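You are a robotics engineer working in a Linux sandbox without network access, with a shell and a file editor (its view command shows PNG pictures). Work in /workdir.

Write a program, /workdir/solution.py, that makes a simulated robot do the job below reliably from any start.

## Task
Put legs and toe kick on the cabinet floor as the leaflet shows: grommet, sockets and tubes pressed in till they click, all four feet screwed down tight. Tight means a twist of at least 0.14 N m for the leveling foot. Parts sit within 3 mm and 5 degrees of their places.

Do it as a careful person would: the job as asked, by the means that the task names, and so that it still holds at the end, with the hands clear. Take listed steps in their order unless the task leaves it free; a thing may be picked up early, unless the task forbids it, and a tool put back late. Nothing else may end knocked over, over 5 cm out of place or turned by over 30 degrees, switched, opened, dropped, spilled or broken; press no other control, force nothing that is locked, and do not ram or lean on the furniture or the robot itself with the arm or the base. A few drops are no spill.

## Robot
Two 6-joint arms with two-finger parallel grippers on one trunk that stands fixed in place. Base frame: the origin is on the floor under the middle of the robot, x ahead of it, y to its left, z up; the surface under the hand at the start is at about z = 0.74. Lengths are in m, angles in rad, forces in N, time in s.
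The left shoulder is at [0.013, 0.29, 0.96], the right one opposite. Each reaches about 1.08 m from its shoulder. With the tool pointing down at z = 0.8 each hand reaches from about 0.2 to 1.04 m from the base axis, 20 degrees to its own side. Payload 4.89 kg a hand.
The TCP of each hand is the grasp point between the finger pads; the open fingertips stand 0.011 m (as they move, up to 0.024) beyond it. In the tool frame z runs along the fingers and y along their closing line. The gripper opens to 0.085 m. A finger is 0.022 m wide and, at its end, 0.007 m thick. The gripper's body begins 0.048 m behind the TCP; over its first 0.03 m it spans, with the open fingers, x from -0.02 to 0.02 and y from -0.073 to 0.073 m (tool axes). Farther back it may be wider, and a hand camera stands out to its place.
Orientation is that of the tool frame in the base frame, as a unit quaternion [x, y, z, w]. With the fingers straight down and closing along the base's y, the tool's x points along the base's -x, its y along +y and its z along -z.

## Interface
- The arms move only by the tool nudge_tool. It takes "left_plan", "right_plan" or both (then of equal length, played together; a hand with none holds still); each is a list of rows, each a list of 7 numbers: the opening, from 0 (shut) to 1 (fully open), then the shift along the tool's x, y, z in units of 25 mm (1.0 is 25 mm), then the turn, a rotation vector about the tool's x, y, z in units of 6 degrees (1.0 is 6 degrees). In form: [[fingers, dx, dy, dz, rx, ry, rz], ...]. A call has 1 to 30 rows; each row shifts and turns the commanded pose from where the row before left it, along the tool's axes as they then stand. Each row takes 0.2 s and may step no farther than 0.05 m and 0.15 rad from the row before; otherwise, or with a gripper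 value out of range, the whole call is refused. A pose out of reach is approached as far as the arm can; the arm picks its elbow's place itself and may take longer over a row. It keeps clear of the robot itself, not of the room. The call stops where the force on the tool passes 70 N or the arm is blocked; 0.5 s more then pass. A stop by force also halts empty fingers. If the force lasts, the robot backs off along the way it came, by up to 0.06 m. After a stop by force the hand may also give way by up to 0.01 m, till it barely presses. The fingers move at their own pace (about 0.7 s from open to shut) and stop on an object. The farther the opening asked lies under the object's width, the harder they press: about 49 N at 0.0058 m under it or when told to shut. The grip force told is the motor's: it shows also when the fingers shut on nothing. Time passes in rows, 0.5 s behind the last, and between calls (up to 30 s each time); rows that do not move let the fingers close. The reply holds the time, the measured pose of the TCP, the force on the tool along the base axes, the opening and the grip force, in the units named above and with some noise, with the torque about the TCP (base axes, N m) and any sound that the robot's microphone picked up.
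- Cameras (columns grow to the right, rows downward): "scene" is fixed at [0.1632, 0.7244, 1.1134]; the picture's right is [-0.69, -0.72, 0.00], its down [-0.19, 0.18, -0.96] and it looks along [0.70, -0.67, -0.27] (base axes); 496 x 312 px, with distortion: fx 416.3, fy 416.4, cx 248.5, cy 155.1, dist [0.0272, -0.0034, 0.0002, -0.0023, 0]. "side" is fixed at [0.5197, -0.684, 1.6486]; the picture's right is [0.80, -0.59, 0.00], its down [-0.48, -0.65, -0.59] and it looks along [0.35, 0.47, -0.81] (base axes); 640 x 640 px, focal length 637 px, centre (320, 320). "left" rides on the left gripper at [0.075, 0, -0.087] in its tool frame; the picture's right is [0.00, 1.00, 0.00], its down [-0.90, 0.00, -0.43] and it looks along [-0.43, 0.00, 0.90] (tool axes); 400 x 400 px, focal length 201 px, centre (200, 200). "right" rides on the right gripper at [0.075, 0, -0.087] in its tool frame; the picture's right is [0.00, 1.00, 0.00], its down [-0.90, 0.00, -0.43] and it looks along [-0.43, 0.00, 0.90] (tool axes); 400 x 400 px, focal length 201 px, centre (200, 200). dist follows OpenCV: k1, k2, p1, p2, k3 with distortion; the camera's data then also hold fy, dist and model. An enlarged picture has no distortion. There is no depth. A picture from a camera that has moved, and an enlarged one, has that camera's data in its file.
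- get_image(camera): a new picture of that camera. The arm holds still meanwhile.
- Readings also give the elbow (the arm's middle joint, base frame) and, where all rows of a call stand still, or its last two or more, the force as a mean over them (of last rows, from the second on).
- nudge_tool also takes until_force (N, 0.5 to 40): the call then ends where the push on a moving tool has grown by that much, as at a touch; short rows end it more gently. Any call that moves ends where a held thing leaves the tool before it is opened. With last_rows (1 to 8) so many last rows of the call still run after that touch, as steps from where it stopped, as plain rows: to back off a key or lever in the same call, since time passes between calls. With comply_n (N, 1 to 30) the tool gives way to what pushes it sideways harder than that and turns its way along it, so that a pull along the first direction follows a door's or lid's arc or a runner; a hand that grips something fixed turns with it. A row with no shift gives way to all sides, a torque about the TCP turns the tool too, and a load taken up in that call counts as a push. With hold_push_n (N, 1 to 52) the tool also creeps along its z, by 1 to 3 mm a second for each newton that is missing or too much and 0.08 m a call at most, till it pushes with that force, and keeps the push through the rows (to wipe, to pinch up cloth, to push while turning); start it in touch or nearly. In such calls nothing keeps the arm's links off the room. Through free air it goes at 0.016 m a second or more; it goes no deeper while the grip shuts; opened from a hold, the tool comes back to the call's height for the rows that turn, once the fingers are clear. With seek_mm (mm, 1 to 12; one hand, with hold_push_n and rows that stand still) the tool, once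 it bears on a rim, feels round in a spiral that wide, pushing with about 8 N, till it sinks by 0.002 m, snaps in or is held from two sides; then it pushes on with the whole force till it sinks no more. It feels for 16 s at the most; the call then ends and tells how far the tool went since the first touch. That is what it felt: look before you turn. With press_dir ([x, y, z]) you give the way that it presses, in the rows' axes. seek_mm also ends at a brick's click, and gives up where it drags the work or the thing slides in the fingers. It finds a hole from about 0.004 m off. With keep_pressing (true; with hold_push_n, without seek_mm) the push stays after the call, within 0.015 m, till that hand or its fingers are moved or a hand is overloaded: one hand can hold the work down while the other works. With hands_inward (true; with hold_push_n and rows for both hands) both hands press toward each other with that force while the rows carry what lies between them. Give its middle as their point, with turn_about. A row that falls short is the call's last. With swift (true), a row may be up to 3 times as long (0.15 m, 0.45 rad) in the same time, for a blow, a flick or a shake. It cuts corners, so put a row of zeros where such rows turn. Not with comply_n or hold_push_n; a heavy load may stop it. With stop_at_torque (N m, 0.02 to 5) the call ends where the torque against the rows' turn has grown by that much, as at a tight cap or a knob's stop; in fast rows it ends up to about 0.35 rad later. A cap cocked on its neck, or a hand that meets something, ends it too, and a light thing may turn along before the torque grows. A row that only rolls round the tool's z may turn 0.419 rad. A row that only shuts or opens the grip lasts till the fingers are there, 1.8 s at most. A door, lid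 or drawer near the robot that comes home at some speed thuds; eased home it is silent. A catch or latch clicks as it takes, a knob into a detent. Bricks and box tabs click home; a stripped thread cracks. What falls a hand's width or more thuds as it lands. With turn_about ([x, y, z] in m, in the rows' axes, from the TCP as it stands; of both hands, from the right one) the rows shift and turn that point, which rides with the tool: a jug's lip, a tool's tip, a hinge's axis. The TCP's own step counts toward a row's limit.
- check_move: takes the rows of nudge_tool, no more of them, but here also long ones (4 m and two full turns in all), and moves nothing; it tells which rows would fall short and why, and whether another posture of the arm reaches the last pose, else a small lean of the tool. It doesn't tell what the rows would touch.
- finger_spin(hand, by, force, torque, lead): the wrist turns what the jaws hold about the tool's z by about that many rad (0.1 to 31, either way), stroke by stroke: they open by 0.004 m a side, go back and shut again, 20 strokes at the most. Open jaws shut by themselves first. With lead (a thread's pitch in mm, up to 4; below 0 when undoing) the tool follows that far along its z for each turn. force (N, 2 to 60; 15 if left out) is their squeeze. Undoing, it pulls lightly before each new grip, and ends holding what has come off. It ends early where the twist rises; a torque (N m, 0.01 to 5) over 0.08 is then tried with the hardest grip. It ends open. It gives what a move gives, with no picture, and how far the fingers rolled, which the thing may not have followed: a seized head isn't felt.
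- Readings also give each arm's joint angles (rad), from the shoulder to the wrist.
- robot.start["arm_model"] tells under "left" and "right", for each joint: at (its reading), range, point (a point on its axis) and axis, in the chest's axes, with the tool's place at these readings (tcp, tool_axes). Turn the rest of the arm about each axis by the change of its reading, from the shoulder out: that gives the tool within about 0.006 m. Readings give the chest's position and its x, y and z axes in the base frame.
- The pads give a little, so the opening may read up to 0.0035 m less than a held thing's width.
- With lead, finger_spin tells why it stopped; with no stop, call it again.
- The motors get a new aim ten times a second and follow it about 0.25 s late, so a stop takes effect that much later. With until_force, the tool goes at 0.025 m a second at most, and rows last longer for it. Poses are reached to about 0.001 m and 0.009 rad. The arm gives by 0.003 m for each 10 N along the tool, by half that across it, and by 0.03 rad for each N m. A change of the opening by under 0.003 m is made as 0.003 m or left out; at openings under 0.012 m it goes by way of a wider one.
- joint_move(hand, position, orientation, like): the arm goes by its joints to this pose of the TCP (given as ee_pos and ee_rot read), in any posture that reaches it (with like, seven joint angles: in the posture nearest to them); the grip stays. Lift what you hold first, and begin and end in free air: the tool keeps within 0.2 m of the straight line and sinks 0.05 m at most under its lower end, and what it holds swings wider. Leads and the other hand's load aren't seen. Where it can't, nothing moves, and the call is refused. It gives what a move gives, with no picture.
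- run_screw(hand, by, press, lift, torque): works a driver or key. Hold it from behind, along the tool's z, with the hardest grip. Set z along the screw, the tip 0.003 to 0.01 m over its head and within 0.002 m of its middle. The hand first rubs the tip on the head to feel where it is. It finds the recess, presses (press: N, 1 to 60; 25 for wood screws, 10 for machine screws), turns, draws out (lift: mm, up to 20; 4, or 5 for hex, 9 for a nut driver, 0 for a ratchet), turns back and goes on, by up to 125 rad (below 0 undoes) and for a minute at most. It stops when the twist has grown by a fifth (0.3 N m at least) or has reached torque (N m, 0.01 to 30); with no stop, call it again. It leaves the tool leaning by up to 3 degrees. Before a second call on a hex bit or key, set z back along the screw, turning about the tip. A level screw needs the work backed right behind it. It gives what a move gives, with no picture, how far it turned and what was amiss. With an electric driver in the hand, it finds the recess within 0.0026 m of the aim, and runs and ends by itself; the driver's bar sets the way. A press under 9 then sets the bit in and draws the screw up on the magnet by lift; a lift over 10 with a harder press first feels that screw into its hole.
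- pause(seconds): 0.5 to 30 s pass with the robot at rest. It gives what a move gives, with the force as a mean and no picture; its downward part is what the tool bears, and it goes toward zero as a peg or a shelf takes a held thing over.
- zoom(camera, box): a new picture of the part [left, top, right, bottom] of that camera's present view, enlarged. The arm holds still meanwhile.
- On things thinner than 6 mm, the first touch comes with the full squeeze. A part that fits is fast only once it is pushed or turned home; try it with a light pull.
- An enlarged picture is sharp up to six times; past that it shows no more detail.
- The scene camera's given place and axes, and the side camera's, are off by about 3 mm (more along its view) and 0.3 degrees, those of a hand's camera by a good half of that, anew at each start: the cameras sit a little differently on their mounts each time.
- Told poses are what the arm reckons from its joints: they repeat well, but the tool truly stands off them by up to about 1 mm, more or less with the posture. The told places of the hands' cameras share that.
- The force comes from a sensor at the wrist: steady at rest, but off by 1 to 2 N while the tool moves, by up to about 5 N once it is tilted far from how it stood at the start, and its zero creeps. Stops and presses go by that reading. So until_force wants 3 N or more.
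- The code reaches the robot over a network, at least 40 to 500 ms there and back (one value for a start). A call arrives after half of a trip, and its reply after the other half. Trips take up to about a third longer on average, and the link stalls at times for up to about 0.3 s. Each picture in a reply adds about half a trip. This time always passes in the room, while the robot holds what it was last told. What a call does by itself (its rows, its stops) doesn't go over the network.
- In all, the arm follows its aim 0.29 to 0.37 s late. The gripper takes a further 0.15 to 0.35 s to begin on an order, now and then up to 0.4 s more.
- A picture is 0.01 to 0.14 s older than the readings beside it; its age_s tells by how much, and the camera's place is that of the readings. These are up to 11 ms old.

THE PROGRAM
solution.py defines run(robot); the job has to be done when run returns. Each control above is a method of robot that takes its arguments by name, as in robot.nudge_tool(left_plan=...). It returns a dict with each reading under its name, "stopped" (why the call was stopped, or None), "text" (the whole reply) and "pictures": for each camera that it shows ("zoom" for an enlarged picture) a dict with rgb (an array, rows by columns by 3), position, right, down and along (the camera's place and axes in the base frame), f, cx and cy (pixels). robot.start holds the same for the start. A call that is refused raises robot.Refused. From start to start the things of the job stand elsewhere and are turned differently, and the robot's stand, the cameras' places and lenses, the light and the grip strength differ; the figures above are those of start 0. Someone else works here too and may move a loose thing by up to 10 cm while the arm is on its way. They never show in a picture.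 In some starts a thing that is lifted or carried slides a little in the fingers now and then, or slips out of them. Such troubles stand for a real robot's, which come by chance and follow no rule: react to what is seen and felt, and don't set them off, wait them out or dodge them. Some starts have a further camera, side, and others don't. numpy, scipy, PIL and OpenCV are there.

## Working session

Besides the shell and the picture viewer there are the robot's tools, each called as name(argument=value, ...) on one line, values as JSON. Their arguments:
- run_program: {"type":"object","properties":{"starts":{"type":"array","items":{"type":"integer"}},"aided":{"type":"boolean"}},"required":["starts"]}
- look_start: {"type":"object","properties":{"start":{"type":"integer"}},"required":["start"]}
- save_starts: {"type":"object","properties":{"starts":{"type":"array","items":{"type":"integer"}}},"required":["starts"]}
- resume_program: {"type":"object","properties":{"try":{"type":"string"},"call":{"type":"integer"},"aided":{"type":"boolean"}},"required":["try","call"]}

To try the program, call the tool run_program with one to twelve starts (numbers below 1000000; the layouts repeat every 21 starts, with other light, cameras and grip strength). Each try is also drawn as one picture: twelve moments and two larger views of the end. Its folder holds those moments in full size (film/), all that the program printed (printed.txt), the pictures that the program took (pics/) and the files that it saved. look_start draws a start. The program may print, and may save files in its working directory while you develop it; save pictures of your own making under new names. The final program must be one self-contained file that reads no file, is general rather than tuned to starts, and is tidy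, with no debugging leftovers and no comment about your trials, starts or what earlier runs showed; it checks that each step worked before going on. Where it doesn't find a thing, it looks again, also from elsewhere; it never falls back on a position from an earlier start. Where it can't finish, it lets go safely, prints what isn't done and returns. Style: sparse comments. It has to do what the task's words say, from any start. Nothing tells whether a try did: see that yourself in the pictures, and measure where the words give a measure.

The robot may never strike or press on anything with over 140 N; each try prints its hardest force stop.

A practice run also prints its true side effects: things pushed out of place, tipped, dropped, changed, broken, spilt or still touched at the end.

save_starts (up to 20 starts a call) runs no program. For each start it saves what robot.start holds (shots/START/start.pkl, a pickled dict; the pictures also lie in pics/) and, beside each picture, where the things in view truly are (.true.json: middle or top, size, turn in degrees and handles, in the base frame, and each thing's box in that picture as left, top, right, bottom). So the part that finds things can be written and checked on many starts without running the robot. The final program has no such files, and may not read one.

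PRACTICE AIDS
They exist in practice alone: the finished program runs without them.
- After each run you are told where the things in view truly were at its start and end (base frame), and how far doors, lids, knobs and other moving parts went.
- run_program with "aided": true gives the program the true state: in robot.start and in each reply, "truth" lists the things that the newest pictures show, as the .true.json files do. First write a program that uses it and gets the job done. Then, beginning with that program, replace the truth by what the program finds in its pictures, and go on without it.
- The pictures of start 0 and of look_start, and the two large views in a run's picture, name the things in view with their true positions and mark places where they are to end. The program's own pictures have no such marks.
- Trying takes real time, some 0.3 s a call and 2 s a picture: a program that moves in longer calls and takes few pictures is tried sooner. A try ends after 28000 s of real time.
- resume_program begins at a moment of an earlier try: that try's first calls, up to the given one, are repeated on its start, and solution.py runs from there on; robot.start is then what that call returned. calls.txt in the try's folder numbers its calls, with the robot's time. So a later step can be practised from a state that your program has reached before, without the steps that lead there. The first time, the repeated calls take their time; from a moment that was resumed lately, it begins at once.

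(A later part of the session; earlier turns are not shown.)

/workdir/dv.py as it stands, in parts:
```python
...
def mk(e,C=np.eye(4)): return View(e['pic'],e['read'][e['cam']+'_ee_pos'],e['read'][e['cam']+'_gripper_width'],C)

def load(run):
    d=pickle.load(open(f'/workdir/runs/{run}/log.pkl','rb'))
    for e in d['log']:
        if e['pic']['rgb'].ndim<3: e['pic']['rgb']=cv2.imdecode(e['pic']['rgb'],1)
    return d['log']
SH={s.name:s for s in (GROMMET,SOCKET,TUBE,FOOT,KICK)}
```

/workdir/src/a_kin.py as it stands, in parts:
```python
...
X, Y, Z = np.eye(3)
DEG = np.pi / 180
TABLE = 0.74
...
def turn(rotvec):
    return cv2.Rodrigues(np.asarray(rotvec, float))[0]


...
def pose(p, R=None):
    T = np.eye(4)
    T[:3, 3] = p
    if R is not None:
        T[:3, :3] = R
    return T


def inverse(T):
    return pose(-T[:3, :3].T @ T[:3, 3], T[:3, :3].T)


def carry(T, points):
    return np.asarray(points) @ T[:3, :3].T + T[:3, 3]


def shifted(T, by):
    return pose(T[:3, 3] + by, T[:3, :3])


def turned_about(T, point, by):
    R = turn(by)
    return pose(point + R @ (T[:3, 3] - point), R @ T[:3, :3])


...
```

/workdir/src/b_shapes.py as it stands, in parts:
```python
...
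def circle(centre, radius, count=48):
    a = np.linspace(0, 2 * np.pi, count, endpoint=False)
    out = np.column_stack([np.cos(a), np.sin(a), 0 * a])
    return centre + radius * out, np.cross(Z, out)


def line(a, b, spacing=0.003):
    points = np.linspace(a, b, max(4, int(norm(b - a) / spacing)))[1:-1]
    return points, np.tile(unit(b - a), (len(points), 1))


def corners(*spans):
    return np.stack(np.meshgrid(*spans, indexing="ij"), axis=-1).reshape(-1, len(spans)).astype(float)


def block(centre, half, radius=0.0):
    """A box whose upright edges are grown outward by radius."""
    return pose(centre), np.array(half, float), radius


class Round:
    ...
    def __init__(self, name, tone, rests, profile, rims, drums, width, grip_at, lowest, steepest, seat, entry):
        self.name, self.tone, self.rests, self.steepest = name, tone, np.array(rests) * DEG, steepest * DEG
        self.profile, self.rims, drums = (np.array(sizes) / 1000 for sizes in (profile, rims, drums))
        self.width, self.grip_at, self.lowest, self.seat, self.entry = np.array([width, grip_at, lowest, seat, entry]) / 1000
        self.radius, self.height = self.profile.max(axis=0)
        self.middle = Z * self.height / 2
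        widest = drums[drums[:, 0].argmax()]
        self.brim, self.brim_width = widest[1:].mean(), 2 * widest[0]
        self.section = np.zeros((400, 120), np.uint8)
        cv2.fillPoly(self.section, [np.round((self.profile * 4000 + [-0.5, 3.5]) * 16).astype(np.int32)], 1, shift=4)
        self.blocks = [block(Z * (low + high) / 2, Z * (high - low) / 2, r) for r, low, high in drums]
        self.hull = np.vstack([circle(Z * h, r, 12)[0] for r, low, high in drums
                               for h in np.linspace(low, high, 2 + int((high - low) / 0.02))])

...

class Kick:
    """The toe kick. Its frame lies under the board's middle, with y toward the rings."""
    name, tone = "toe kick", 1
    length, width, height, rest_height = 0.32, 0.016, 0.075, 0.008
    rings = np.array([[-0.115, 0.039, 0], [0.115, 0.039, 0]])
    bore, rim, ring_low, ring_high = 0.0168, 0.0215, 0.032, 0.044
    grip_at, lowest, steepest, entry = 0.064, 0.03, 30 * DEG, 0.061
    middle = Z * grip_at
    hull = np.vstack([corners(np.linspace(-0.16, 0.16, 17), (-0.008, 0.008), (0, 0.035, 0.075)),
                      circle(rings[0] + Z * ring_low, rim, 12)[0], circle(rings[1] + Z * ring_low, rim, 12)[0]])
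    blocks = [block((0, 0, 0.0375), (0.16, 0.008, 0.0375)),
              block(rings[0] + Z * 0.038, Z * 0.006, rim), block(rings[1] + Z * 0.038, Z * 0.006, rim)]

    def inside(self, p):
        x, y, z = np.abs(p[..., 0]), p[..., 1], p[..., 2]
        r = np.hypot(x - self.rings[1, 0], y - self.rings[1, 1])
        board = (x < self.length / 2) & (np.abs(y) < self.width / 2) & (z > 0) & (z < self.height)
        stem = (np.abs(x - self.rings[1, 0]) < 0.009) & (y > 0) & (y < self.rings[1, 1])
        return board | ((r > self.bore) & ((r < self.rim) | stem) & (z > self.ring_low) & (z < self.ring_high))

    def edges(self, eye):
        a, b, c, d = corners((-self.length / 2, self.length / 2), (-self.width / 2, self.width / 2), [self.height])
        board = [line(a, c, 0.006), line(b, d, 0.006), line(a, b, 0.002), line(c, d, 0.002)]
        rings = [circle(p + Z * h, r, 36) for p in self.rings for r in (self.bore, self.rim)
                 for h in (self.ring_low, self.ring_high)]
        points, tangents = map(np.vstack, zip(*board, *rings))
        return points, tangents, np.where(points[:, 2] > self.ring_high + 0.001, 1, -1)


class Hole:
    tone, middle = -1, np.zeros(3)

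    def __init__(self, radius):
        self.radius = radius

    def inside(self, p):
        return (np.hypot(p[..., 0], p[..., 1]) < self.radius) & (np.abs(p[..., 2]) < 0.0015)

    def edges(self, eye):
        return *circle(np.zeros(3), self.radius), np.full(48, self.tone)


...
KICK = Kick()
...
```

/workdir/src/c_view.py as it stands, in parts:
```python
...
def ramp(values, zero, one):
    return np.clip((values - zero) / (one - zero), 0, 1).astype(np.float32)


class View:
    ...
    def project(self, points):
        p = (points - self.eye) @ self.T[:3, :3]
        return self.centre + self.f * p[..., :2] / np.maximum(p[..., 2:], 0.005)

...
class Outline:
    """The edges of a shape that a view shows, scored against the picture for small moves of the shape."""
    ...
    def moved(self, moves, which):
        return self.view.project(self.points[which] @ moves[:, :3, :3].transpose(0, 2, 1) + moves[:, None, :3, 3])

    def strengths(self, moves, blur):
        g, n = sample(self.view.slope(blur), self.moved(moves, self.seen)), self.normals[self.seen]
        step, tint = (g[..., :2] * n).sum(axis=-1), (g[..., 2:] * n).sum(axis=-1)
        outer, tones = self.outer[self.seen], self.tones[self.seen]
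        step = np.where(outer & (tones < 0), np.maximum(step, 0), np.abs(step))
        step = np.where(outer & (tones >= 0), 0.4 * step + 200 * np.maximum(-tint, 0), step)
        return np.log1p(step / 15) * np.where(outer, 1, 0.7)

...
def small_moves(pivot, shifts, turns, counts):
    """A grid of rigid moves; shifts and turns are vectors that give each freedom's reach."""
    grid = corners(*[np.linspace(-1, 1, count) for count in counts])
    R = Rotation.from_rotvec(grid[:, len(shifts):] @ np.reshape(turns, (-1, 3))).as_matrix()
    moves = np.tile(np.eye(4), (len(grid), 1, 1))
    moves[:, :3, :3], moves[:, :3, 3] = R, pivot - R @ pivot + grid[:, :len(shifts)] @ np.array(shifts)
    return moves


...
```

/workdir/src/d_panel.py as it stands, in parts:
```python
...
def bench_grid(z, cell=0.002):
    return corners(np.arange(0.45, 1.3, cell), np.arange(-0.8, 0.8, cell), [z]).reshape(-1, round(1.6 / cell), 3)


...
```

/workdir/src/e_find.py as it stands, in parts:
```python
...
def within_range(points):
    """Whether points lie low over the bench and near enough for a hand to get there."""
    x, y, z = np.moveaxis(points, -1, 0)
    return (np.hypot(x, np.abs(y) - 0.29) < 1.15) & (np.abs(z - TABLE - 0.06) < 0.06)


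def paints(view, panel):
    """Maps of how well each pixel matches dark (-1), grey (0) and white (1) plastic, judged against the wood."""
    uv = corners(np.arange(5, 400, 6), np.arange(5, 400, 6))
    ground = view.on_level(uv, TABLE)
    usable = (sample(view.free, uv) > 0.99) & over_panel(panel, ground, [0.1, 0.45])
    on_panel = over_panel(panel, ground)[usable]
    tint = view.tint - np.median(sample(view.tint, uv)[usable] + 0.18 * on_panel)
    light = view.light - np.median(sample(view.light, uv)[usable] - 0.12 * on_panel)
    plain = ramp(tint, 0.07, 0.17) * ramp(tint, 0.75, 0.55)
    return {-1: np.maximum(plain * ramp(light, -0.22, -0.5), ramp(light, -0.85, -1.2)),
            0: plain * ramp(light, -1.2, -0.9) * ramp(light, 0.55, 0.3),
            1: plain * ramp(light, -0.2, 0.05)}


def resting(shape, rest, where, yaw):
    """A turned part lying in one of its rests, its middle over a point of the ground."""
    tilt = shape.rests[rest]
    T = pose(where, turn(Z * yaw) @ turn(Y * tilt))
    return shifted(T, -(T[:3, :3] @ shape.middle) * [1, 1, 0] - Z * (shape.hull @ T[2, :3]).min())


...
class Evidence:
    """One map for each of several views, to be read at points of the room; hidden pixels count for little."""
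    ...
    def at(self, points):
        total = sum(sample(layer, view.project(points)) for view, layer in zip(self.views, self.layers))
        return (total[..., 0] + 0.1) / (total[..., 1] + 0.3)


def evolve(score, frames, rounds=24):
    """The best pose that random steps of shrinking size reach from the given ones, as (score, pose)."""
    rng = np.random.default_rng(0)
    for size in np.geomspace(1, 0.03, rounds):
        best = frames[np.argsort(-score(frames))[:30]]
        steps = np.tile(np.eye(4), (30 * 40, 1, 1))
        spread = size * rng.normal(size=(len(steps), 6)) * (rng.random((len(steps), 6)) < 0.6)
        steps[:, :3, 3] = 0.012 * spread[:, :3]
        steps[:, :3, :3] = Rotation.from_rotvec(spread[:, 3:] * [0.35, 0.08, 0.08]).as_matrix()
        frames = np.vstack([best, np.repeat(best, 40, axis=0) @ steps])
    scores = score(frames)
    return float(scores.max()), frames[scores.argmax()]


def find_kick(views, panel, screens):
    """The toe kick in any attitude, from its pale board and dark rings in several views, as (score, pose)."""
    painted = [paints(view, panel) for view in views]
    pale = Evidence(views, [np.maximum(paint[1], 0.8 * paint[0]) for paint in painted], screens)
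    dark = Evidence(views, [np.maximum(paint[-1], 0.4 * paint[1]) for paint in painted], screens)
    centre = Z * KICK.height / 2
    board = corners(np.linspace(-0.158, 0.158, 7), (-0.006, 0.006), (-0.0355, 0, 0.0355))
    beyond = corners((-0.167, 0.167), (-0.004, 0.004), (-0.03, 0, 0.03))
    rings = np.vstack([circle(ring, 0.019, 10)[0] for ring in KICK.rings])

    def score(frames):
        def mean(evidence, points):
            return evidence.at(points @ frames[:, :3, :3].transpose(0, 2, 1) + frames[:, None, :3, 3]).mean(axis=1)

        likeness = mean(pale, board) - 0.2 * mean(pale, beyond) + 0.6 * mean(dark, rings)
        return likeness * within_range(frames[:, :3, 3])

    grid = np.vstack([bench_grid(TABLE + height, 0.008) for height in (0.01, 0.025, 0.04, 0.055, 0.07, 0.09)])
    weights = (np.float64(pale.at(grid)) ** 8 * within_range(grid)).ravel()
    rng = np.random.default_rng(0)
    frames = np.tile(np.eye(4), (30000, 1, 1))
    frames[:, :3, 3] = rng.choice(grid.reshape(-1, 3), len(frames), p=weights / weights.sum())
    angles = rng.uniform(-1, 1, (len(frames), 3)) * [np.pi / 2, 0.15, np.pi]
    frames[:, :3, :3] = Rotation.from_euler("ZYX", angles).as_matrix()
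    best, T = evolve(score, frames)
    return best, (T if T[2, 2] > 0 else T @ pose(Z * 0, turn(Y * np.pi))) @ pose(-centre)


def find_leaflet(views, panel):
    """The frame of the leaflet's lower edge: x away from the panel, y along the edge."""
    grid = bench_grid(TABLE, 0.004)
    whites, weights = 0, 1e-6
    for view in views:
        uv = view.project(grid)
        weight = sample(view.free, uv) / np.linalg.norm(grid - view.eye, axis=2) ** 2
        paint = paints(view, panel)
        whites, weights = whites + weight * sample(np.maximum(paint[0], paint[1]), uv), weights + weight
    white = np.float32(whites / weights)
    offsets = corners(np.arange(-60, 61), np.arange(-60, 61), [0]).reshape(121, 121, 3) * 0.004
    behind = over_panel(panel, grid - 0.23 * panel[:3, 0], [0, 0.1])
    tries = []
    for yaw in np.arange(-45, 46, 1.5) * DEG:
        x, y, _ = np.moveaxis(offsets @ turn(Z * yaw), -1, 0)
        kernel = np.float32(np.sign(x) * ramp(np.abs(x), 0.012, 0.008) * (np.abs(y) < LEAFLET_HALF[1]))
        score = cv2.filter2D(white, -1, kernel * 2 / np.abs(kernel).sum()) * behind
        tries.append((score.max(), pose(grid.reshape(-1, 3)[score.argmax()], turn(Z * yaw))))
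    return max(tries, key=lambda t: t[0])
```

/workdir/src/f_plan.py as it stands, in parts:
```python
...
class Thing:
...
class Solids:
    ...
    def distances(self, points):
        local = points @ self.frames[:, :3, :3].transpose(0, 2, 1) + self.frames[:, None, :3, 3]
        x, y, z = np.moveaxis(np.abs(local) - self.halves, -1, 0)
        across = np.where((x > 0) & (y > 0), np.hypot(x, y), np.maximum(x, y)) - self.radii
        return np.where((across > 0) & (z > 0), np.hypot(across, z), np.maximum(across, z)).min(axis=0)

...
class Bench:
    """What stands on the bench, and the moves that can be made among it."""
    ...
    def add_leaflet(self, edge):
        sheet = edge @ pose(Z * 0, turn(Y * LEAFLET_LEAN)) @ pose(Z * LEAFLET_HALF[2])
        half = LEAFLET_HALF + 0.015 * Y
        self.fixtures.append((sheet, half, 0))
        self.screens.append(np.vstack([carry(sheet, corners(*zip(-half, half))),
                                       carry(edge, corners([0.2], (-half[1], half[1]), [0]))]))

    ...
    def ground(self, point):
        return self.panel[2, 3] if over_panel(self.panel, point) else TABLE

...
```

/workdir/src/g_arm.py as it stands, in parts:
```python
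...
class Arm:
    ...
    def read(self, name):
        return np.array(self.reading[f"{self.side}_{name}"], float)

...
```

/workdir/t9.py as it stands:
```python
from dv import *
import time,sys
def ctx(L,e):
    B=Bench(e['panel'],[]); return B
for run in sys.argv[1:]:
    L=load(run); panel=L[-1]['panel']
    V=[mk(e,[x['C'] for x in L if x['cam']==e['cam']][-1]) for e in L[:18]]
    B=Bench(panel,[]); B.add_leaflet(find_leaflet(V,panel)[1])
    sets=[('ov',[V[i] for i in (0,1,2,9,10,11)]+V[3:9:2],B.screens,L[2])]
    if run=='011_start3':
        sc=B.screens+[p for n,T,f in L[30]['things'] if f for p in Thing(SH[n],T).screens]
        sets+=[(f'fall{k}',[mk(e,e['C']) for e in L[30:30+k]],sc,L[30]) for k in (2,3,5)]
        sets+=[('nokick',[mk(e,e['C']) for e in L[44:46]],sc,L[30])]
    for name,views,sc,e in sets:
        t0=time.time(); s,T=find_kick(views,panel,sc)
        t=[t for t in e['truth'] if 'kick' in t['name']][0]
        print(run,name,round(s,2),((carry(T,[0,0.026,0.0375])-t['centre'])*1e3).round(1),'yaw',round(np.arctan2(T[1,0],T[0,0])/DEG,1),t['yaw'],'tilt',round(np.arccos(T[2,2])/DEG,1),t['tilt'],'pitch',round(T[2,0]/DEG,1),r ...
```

View /workdir/view/a.png

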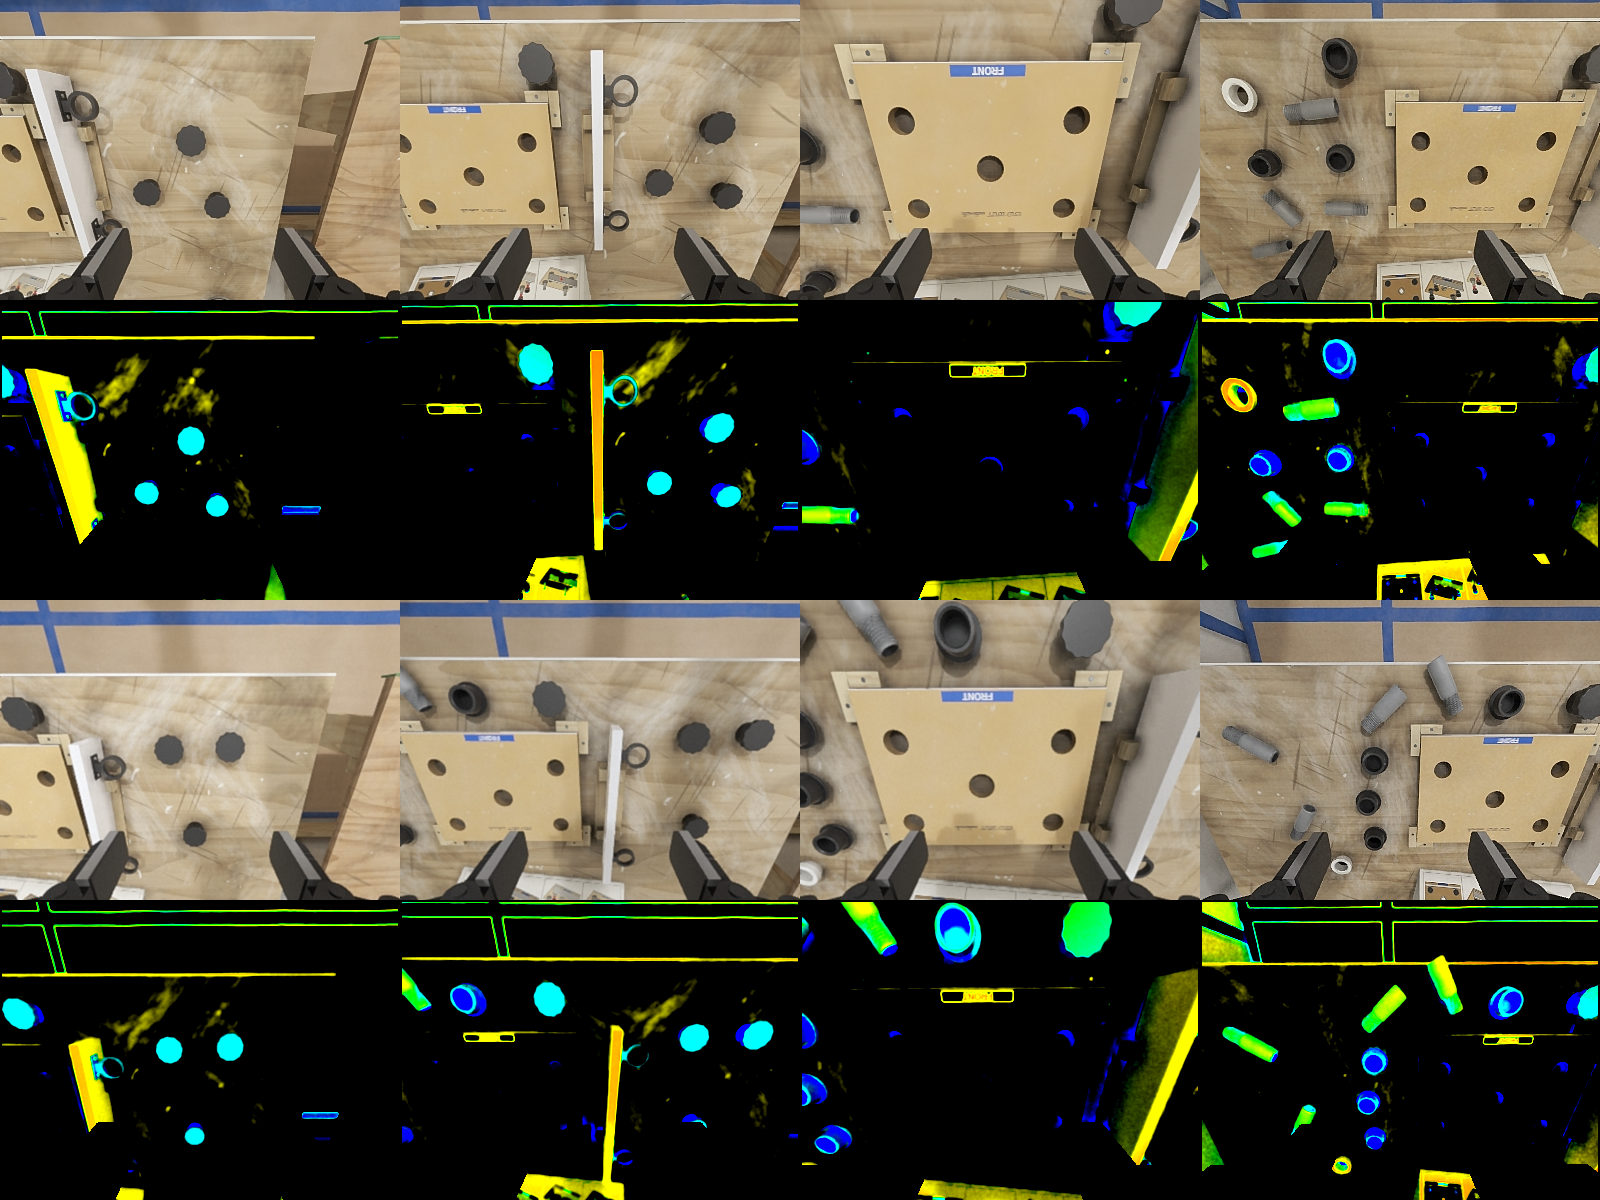

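```bash
cd /workdir && python3 - <<'EOF'
p='src/e_find.py'; s=open(p).read()
a=s.index('    painted = [paints(view, panel) for view in views]'); b=s.index('    centre = Z * KICK.height / 2')
s=s[:a]+'''    pales, darks = [], []
    for view in views:
        light, tint = against_wood(view, panel)
        thin = ramp(light - ndimage.grey_closing(light, 21), -0.15, -0.5)
        pales.append(ramp(tint, 0.02, 0.14) * ramp(tint, 0.75, 0.55) * ramp(light, -0.7, -0.3))
        darks.append(np.maximum.reduce([thin, ramp(light, -0.5, -0.9), 0.4 * pales[-1]]))
    pale, dark = Evidence(views, pales, screens), Evidence(views, darks, screens)
'''+s[b:]
s=s.replace('0.2 * mean(pale, beyond)','0.5 * mean(pale, beyond)')
s=s.replace('''    weights = (np.float64(pale.at(grid)) ** 8 * within_range(grid)).ravel()
''','''    paleness = pale.at(grid)
    weights = (np.float64(ramp(paleness - cv2.blur(paleness, (21, 21)), 0, 1)) ** 6 * within_range(grid)).ravel()
''')
s=s.replace('''def paints(view, panel):
    """Maps of how well each pixel matches dark (-1), grey (0) and white (1) plastic, judged against the wood."""
''','''def against_wood(view, panel):
    """How much lighter and how much bluer than the bench each pixel is."""
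''')
s=s.replace('''    plain = ramp(tint, 0.07, 0.17)''','''    return light, tint


def paints(view, panel):
    """Maps of how well each pixel matches dark (-1), grey (0) and white (1) plastic."""
    light, tint = against_wood(view, panel)
    plain = ramp(tint, 0.07, 0.17)''')
open(p,'w').write(s)
p='dv.py'; s=open(p).read()
s=s.replace("    return d['log']","    return d['log']").replace("    d=pickle.load(open(f'/workdir/runs/{run}/log.pkl','rb'))\n","    d=pickle.load(open(f'/workdir/runs/{run}/log.pkl','rb'))\n    if isinstance(d,list): return d\n")
open(p,'w').write(s)
EOF
python3 t9.py 011_start3 011_start0 011_start2 011_start9; cat t4.py | head -30; cat t1.py | head -30
```

```text
011_start3 ov 1.03 [ 0.2 -0.2  4. ] yaw -5.5 -5.0 tilt 0.9 0 pitch 0.4 1.6 s
011_start3 fall2 1.09 [-3.  -0.9 -6.7] yaw -171.8 9.0 tilt 9.2 94 pitch -6.5 0.5 s
011_start3 fall3 1.11 [-5.  -0.8 -8.2] yaw -171.5 9.0 tilt 10.2 94 pitch -7.4 0.6 s
011_start3 fall5 1.22 [-0.3  0.   3.6] yaw -170.6 9.0 tilt 84.3 94 pitch -1.0 1.0 s
011_start3 nokick 0.83 [-111.4 -815.7   35.3] yaw 167.1 9.0 tilt 40.9 94 pitch 6.2 0.5 s
011_start0 ov 1.06 [0.4 1.  3.3] yaw -0.0 0.0 tilt 0.2 0 pitch -0.2 1.6 s
011_start2 ov 0.9 [-0.7  0.5  3.3] yaw -2.0 -2.0 tilt 2.6 0 pitch 0.3 1.5 s
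011_start9 ov 1.06 [ 0.3 -0.1  3.8] yaw 0.1 0.0 tilt 0.3 0 pitch -0.0 1.7 s
from dv import *
import time,sys
CAL=pickle.load(open('cal.pkl','rb'))
ims=[];LF={}
for s in (2,3,4,5,7,9,10,13,16,18):
    L=pickle.load(open(f'runs/009_start{s}/log.pkl','rb'))
    t=[t for e in L['log'] for t in e['truth'] if 'kick' in t['name']][0]
    K=pose(t['centre'],turn(Z*t['yaw']*DEG))@pose([0,-0.026,-0.037])
    V=[mk(e,CAL[s,e['cam']][0]) for e in L['log']]; P=CAL[s,'left'][1]
    o=[];t0=time.time()
    for i,v in enumerate(V[:0]):
        sc,T=find_kick(v,P)
        if T is not None: o.append(f"{i}:{sc:.1f}/{gap(T,K)[0]*1000:.0f}/{gap(T,K)[1]/DEG:.0f}")
    t1=time.time(); sc,F=find_leaflet(V,P); LF[s]=F,K
    print(s,*o,'| leaflet',round(sc,2),F[:2,3].round(3),round(rotvec(F[:3,:3])[2]/DEG),round(t1-t0,1),round(time.time()-t1,1))
    v=V[10]; im=draw(v,[],1)
    Q=carry(F@pose([0,0,0],turn(Y*LEAFLET_LEAN)),np.array([[0,-.21,0],[0,.21,0],[0,.21,.297],[0,-.21,.297]]))
    cv2.polylines(im,[v.project(Q).round().astype(np.int32)],True,(0,0,255)); ims.append(im)
grid(ims,5); pickle.dump(LF,open('lf.pkl','wb'))
from dv import *
import time
CAL={}
for s in (2,3,4,5,7,9,10,13,16,18):
    L=pickle.load(open(f'runs/009_start{s}/log.pkl','rb'))
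    tp=[t for e in L['log'] for t in e['truth'] if 'panel' in t['name']][0]['centre']
    for h in ('left','right'):
        t=time.time()
        V=[mk(e) for e in L['log'] if e['cam']==h]
        Ps=[find_panel(v) for v in V]
        f=''.join('-' if P is None else ('+' if norm(P[:2,3]-tp[:2])<0.02 and P[0,0]>0.99 else '!') for P in Ps)
        P=Ps[2] if Ps[2] is not None else Ps[3]
        C,T=calibrate(V[2:],P)
        CAL[s,h]=(C,T)
        print(s,h,f,'n,rms',calibrate.debug[0],round(calibrate.debug[1],2),'corr',(C[:3,3]*1000).round(1),(rotvec(C[:3,:3])/DEG).round(2),'panel',((T[:3,3]-tp)*1000).round(1),(rotvec(T[:3,:3])/DEG).round(2),round(time.time()-t,1))
pickle.dump(CAL,open('cal.pkl','wb'))
```

```bash
cd /workdir && python3 - <<'EOF'
p='src/b_shapes.py'; s=open(p).read()
a=s.index('class Kick:'); b=s.index('class Hole:')
s=s[:a]+'''class Kick:
    """The toe kick. Its frame lies under the board's middle, with y toward the rings."""
    name, tone = "toe kick", 1
    length, width, height = 0.32, 0.016, 0.075
    rings = np.array([[-0.115, 0.039, 0.0375], [0.115, 0.039, 0.0375]])
    bore, rim, ring_half = 0.0168, 0.0215, 0.006
    middle, entry = Z * height / 2, 0.061
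    rests = [turn(X * roll * DEG) for roll in (0, 180, 90)]
    vertices = corners((-length / 2, length / 2), (-width / 2, width / 2), (0, height))
    hull = np.vstack([corners(np.linspace(-0.16, 0.16, 17), (-0.008, 0.008), (0, 0.035, 0.075)),
                      circle(rings[0], rim, 12)[0], circle(rings[1], rim, 12)[0]])
    blocks = [block(middle, vertices[-1] - middle), block(rings[0], Z * ring_half, rim), block(rings[1], Z * ring_half, rim)]

    def inside(self, p):
        x, y, z = np.moveaxis(np.abs(p - self.middle), -1, 0)
        r = np.hypot(x - self.rings[1, 0], p[..., 1] - self.rings[1, 1])
        board = (x < self.length / 2) & (y < self.width / 2) & (z < self.height / 2)
        stem = (np.abs(x - self.rings[1, 0]) < 0.009) & (p[..., 1] > 0) & (y < self.rings[1, 1])
        return board | ((r > self.bore) & ((r < self.rim) | stem) & (z < self.ring_half))

    def edges(self, eye):
        board = [line(a, b, 0.008 if a[0] != b[0] else 0.004)
                 for a, b in itertools.combinations(self.vertices, 2) if np.count_nonzero(a - b) == 1]
        rings = [circle(p + Z * h, r, 36) for p in self.rings for r in (self.bore, self.rim)
                 for h in (-self.ring_half, self.ring_half)]
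        points, tangents = map(np.vstack, zip(*board, *rings))
        return points, tangents, np.where(points[:, 1] > self.width, -1, 1)


'''+s[b:]
s=s.replace("self.name, self.tone, self.rests, self.steepest = name, tone, np.array(rests) * DEG, steepest * DEG","self.name, self.tone, self.steepest = name, tone, steepest * DEG\n        self.rests = [turn(Y * tilt * DEG) for tilt in rests]")
open(p,'w').write(s)

p='src/e_find.py'; s=open(p).read()
s=s.replace('''    """A turned part lying in one of its rests, its middle over a point of the ground."""
    tilt = shape.rests[rest]
    T = pose(where, turn(Z * yaw) @ turn(Y * tilt))
''','''    """A part lying in one of its rests, its middle over a point of the ground."""
    T = pose(where, turn(Z * yaw) @ shape.rests[rest])
''')
a=s.index('def evolve'); b=s.index('def find_leaflet')
s=s[:a]+'''def evolve(score, frames, reach):
    """The best pose that random steps of shrinking size lead to from the given ones, as (score, pose)."""
    rng = np.random.default_rng(0)
    for size in np.geomspace(1, 0.05, 16):
        best = frames[np.argsort(-score(frames))[:15]]
        parents = np.repeat(best, 600 // len(best), axis=0)
        spread = size * np.array(reach) * rng.normal(size=(len(parents), 6)) * (rng.random((len(parents), 6)) < 0.6)
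        frames = np.vstack([best, parents @ poses(spread[:, :3], Rotation.from_rotvec(spread[:, 3:]))])
    scores = score(frames)
    return float(scores.max()), frames[scores.argmax()]


def settle(shape, T, views, reach):
    """Moves a shape freely onto its edges in several views. Gives their mean strength and its pose."""
    outlines, middle = [Outline(shape, T, view) for view in views], T @ pose(shape.middle)
    outlines = [outline for outline in outlines if outline.seen.sum() > 15]
    if not outlines:
        return 0.0, T

    def score(frames):
        return np.hstack([outline.strengths(frames @ inverse(middle), 1) for outline in outlines]).mean(axis=1)

    strength, middle = evolve(score, middle[None], reach)
    return strength, middle @ pose(-shape.middle)


def find_kick(views, panel, screens):
    """The toe kick in any attitude, from its pale board and dark rings in several views, as (merit, pose)."""
    pales, darks = [], []
    for view in views:
        light, tint = against_wood(view, panel)
        thin = ramp(light - ndimage.grey_closing(light, 21), -0.15, -0.5)
        pales.append(ramp(tint, 0.02, 0.14) * ramp(tint, 0.75, 0.55) * ramp(light, -0.7, -0.3))
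        darks.append(np.maximum.reduce([thin, ramp(light, -0.5, -0.9), 0.4 * pales[-1]]))
    pale, dark = Evidence(views, pales, screens), Evidence(views, darks, screens)
    board = corners(np.linspace(-0.158, 0.158, 7), (-0.006, 0.006), (-0.0355, 0, 0.0355))
    beyond = corners((-0.167, 0.167), (-0.004, 0.004), (-0.03, 0, 0.03))
    rings = np.vstack([circle(ring - KICK.middle, 0.019, 10)[0] for ring in KICK.rings])

    def likeness(frames):
        on_board, past_ends, on_rings = (evidence.at(carry_each(frames, points)).mean(axis=1)
                                         for evidence, points in ((pale, board), (pale, beyond), (dark, rings)))
        return (on_board - 0.5 * past_ends + 0.6 * on_rings) * within_range(frames[:, :3, 3])

    grid = np.vstack([bench_grid(TABLE + height, 0.008) for height in (0.01, 0.025, 0.04, 0.055, 0.07, 0.09)])
    paleness = pale.at(grid)
    weights = (np.float64(ramp(paleness - cv2.blur(paleness, (21, 21)), 0, 1)) ** 6 * within_range(grid)).ravel() + 1e-12
    rng, found = np.random.default_rng(0), []
    for roll in np.arange(8) * np.pi / 4:
        places = rng.choice(grid.reshape(-1, 3), 8000, p=weights / weights.sum())
        angles = rng.uniform(-1, 1, places.shape) * [np.pi / 2, 0.15, 0.4] + X[::-1] * roll
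        found.append(evolve(likeness, poses(places, Rotation.from_euler("ZYX", angles)), [0.01, 0.01, 0.01, 0.15, 0.07, 0.07]))
    merits = []
    for score, T in sorted(found, key=lambda f: -f[0])[:4]:
        T = T @ pose(-KICK.middle)
        for _ in range(2):
            strength, T = settle(KICK, T, views, [0.002, 0.002, 0.002, 0.04, 0.01, 0.01])
        merits.append((score + strength, T))
    find_kick.debug = sorted([round(f[0], 2) for f in found])[::-1], [round(m[0], 2) for m in merits]
    return max(merits, key=lambda m: m[0])


'''+s[b:]
s=s.replace("+ X[::-1] * roll","+ [0, 0, roll]")
open(p,'w').write(s)
p='src/a_kin.py'; s=open(p).read()
s=s.replace('''def inverse(T):''','''def poses(places, rotations):
    frames = np.tile(np.eye(4), (len(places), 1, 1))
    frames[:, :3, 3], frames[:, :3, :3] = places, rotations.as_matrix()
    return frames


def inverse(T):''')
s=s.replace('''def shifted(T, by):''','''def carry_each(frames, points):
    return points @ frames[:, :3, :3].transpose(0, 2, 1) + frames[:, None, :3, 3]


def shifted(T, by):''')
open(p,'w').write(s)
p='src/c_view.py'; s=open(p).read()
s=s.replace("self.view.project(self.points[which] @ moves[:, :3, :3].transpose(0, 2, 1) + moves[:, None, :3, 3])","self.view.project(carry_each(moves, self.points[which]))")
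s=s.replace('''    R = Rotation.from_rotvec(grid[:, len(shifts):] @ np.reshape(turns, (-1, 3))).as_matrix()
    moves = np.tile(np.eye(4), (len(grid), 1, 1))
    moves[:, :3, :3], moves[:, :3, 3] = R, pivot - R @ pivot + grid[:, :len(shifts)] @ np.array(shifts)
    return moves
''','''    rotations = Rotation.from_rotvec(grid[:, len(shifts):] @ np.reshape(turns, (-1, 3)))
    return poses(pivot + grid[:, :len(shifts)] @ np.array(shifts), rotations) @ pose(-pivot)
''')
open(p,'w').write(s)
p='src/f_plan.py'; s=open(p).read()
s=s.replace("local = points @ self.frames[:, :3, :3].transpose(0, 2, 1) + self.frames[:, None, :3, 3]\n        x, y, z = np.moveaxis(np.abs(local) - self.halves, -1, 0)","x, y, z = np.moveaxis(np.abs(carry_each(self.frames, points)) - self.halves, -1, 0)")
open(p,'w').write(s)
EOF
cat > t9.py <<'EOF'
from dv import *
import time,sys
CAL=pickle.load(open('cal.pkl','rb'))
for run in sys.argv[1:]:
    L=load(run)
    if run.startswith('009'):
        s=int(run.split('start')[1]); V=[mk(e,CAL[s,e['cam']][0]) for e in L]; panel=CAL[s,'left'][1]; n=len(L)//2
        views=[V[i] for i in (0,1,2,3,n,n+1,n+2)]
    else:
        panel=L[-1]['panel']; V=[mk(e,[x['C'] for x in L if x['cam']==e['cam']][-1]) for e in L[:18]]; views=[V[i] for i in (0,1,2,9,10,11)]+V[3:9:2]
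    B=Bench(panel,[]); B.add_leaflet(find_leaflet(V,panel)[1])
    sets=[('ov',views,B.screens,L[2])]
    if run=='011_start3':
        sc=B.screens+[p for n,T,f in L[30]['things'] if f for p in Thing(SH[n],T).screens]
        sets+=[(f'fall{k}',[mk(e,e['C']) for e in L[30:30+k]],sc,L[30]) for k in (2,3,5)]
        sets+=[('nokick',[mk(e,e['C']) for e in L[44:46]],sc,L[30])]
    for name,views,sc,e in sets:
        t0=time.time(); s,T=find_kick(views,panel,sc)
        if T[2,2]<0: T=turned_about(T,carry(T,KICK.middle),np.pi*T[:3,1])
        t=[t for t in e['truth'] if 'kick' in t['name']][0]
        print(run,name,round(s,2),((carry(T,[0,0.026,0.0375])-t['centre'])*1e3).round(1),'yaw',round(np.arctan2(T[1,0],T[0,0])/DEG,1),t['yaw'],'tilt',round(np.arccos(T[2,2])/DEG,1),t['tilt'],'pitch',round(T[2,0]/DEG,1),round(time.time()-t0,1),'s',find_kick.debug[0][:4],find_kick.debug[1])
EOF
python3 t9.py 011_start3 011_start0 011_start2 011_start9 & python3 t9.py 009_start{4,5,7,10,13,16,18} > o1.txt; wait; cat o1.txt
```

```text
011_start3 ov 2.17 [-0.  -0.1  1.3] yaw -5.4 -5.0 tilt 0.6 0 pitch 0.2 13.6 s [1.03, 1.03, 1.03, 0.95] [2.17, 2.17, 2.17, 1.97]
011_start3 fall2 2.24 [-0.2  0.   1.3] yaw -170.6 9.0 tilt 84.5 94 pitch -1.1 6.7 s [1.12, 1.12, 1.09, 1.09] [2.24, 2.21, 1.55, 1.55]
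011_start3 fall3 2.27 [-0.2 -0.   1. ] yaw -170.6 9.0 tilt 84.7 94 pitch -1.1 9.7 s [1.19, 1.11, 1.11, 1.11] [2.27, 2.19, 1.67, 1.67]
011_start3 fall5 2.32 [-0.4 -0.2  0.4] yaw -170.6 9.0 tilt 84.9 94 pitch -1.2 12.5 s [1.22, 1.22, 1.22, 1.12] [2.32, 2.32, 2.31, 1.72]
011_start3 nokick 1.07 [-111.7 -815.6   27.5] yaw 170.9 9.0 tilt 50.0 94 pitch 11.8 3.2 s [0.83, 0.83, 0.82, 0.81] [1.07, 0.94, 1.06, 1.05]
011_start0 ov 2.43 [0.6 1.  0.7] yaw 0.0 0.0 tilt 0.5 0 pitch 0.3 11.2 s [1.06, 1.06, 1.03, 0.99] [2.43, 2.42, 2.42, 2.35]
011_start2 ov 2.1 [ 0.2 -0.4  0.6] yaw -1.9 -2.0 tilt 0.5 0 pitch 0.3 10.9 s [0.9, 0.9, 0.83, 0.72] [2.1, 2.1, 2.05, 1.2]
011_start9 ov 2.34 [0.5 0.3 0.9] yaw -0.1 0.0 tilt 0.5 0 pitch 0.1 12.1 s [1.06, 1.06, 1.06, 0.94] [2.34, 2.34, 2.34, 1.72]
009_start4 ov 2.26 [0.5 0.8 1.4] yaw -2.2 -2.0 tilt 0.6 0 pitch 0.2 9.3 s [1.04, 1.04, 1.0, 0.85] [2.26, 2.26, 2.19, 1.49]
009_start5 ov 2.08 [1.5 0.9 1.3] yaw 3.6 4.0 tilt 0.7 0 pitch 0.0 10.3 s [0.93, 0.93, 0.79, 0.79] [2.08, 2.08, 1.42, 1.43]
009_start7 ov 2.28 [-0.4  0.3  1.7] yaw -8.6 -9.0 tilt 0.9 0 pitch 0.1 7.9 s [1.05, 1.05, 0.99, 0.92] [2.28, 2.28, 2.22, 2.14]
009_start10 ov 2.27 [-0.2  0.5  0.7] yaw -7.4 -7.0 tilt 1.1 0 pitch 0.2 9.0 s [0.99, 0.99, 0.99, 0.82] [2.27, 2.27, 2.27, 1.44]
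009_start13 ov 2.31 [-0.6  0.3  1.1] yaw 3.7 4.0 tilt 0.6 0 pitch 0.1 8.9 s [1.12, 1.12, 1.0, 1.0] [2.31, 2.31, 1.91, 1.91]
009_start16 ov 2.1 [ 0.  -0.3  0.7] yaw 9.8 10.0 tilt 0.1 0 pitch 0.0 8.4 s [1.0, 0.98, 0.83, 0.83] [2.1, 1.65, 1.46, 1.46]
009_start18 ov 2.24 [0.2 1.  1.3] yaw 1.5 2.0 tilt 0.6 0 pitch -0.1 8.1 s [1.02, 1.02, 1.02, 0.87] [2.24, 1.76, 1.76, 1.47]
```

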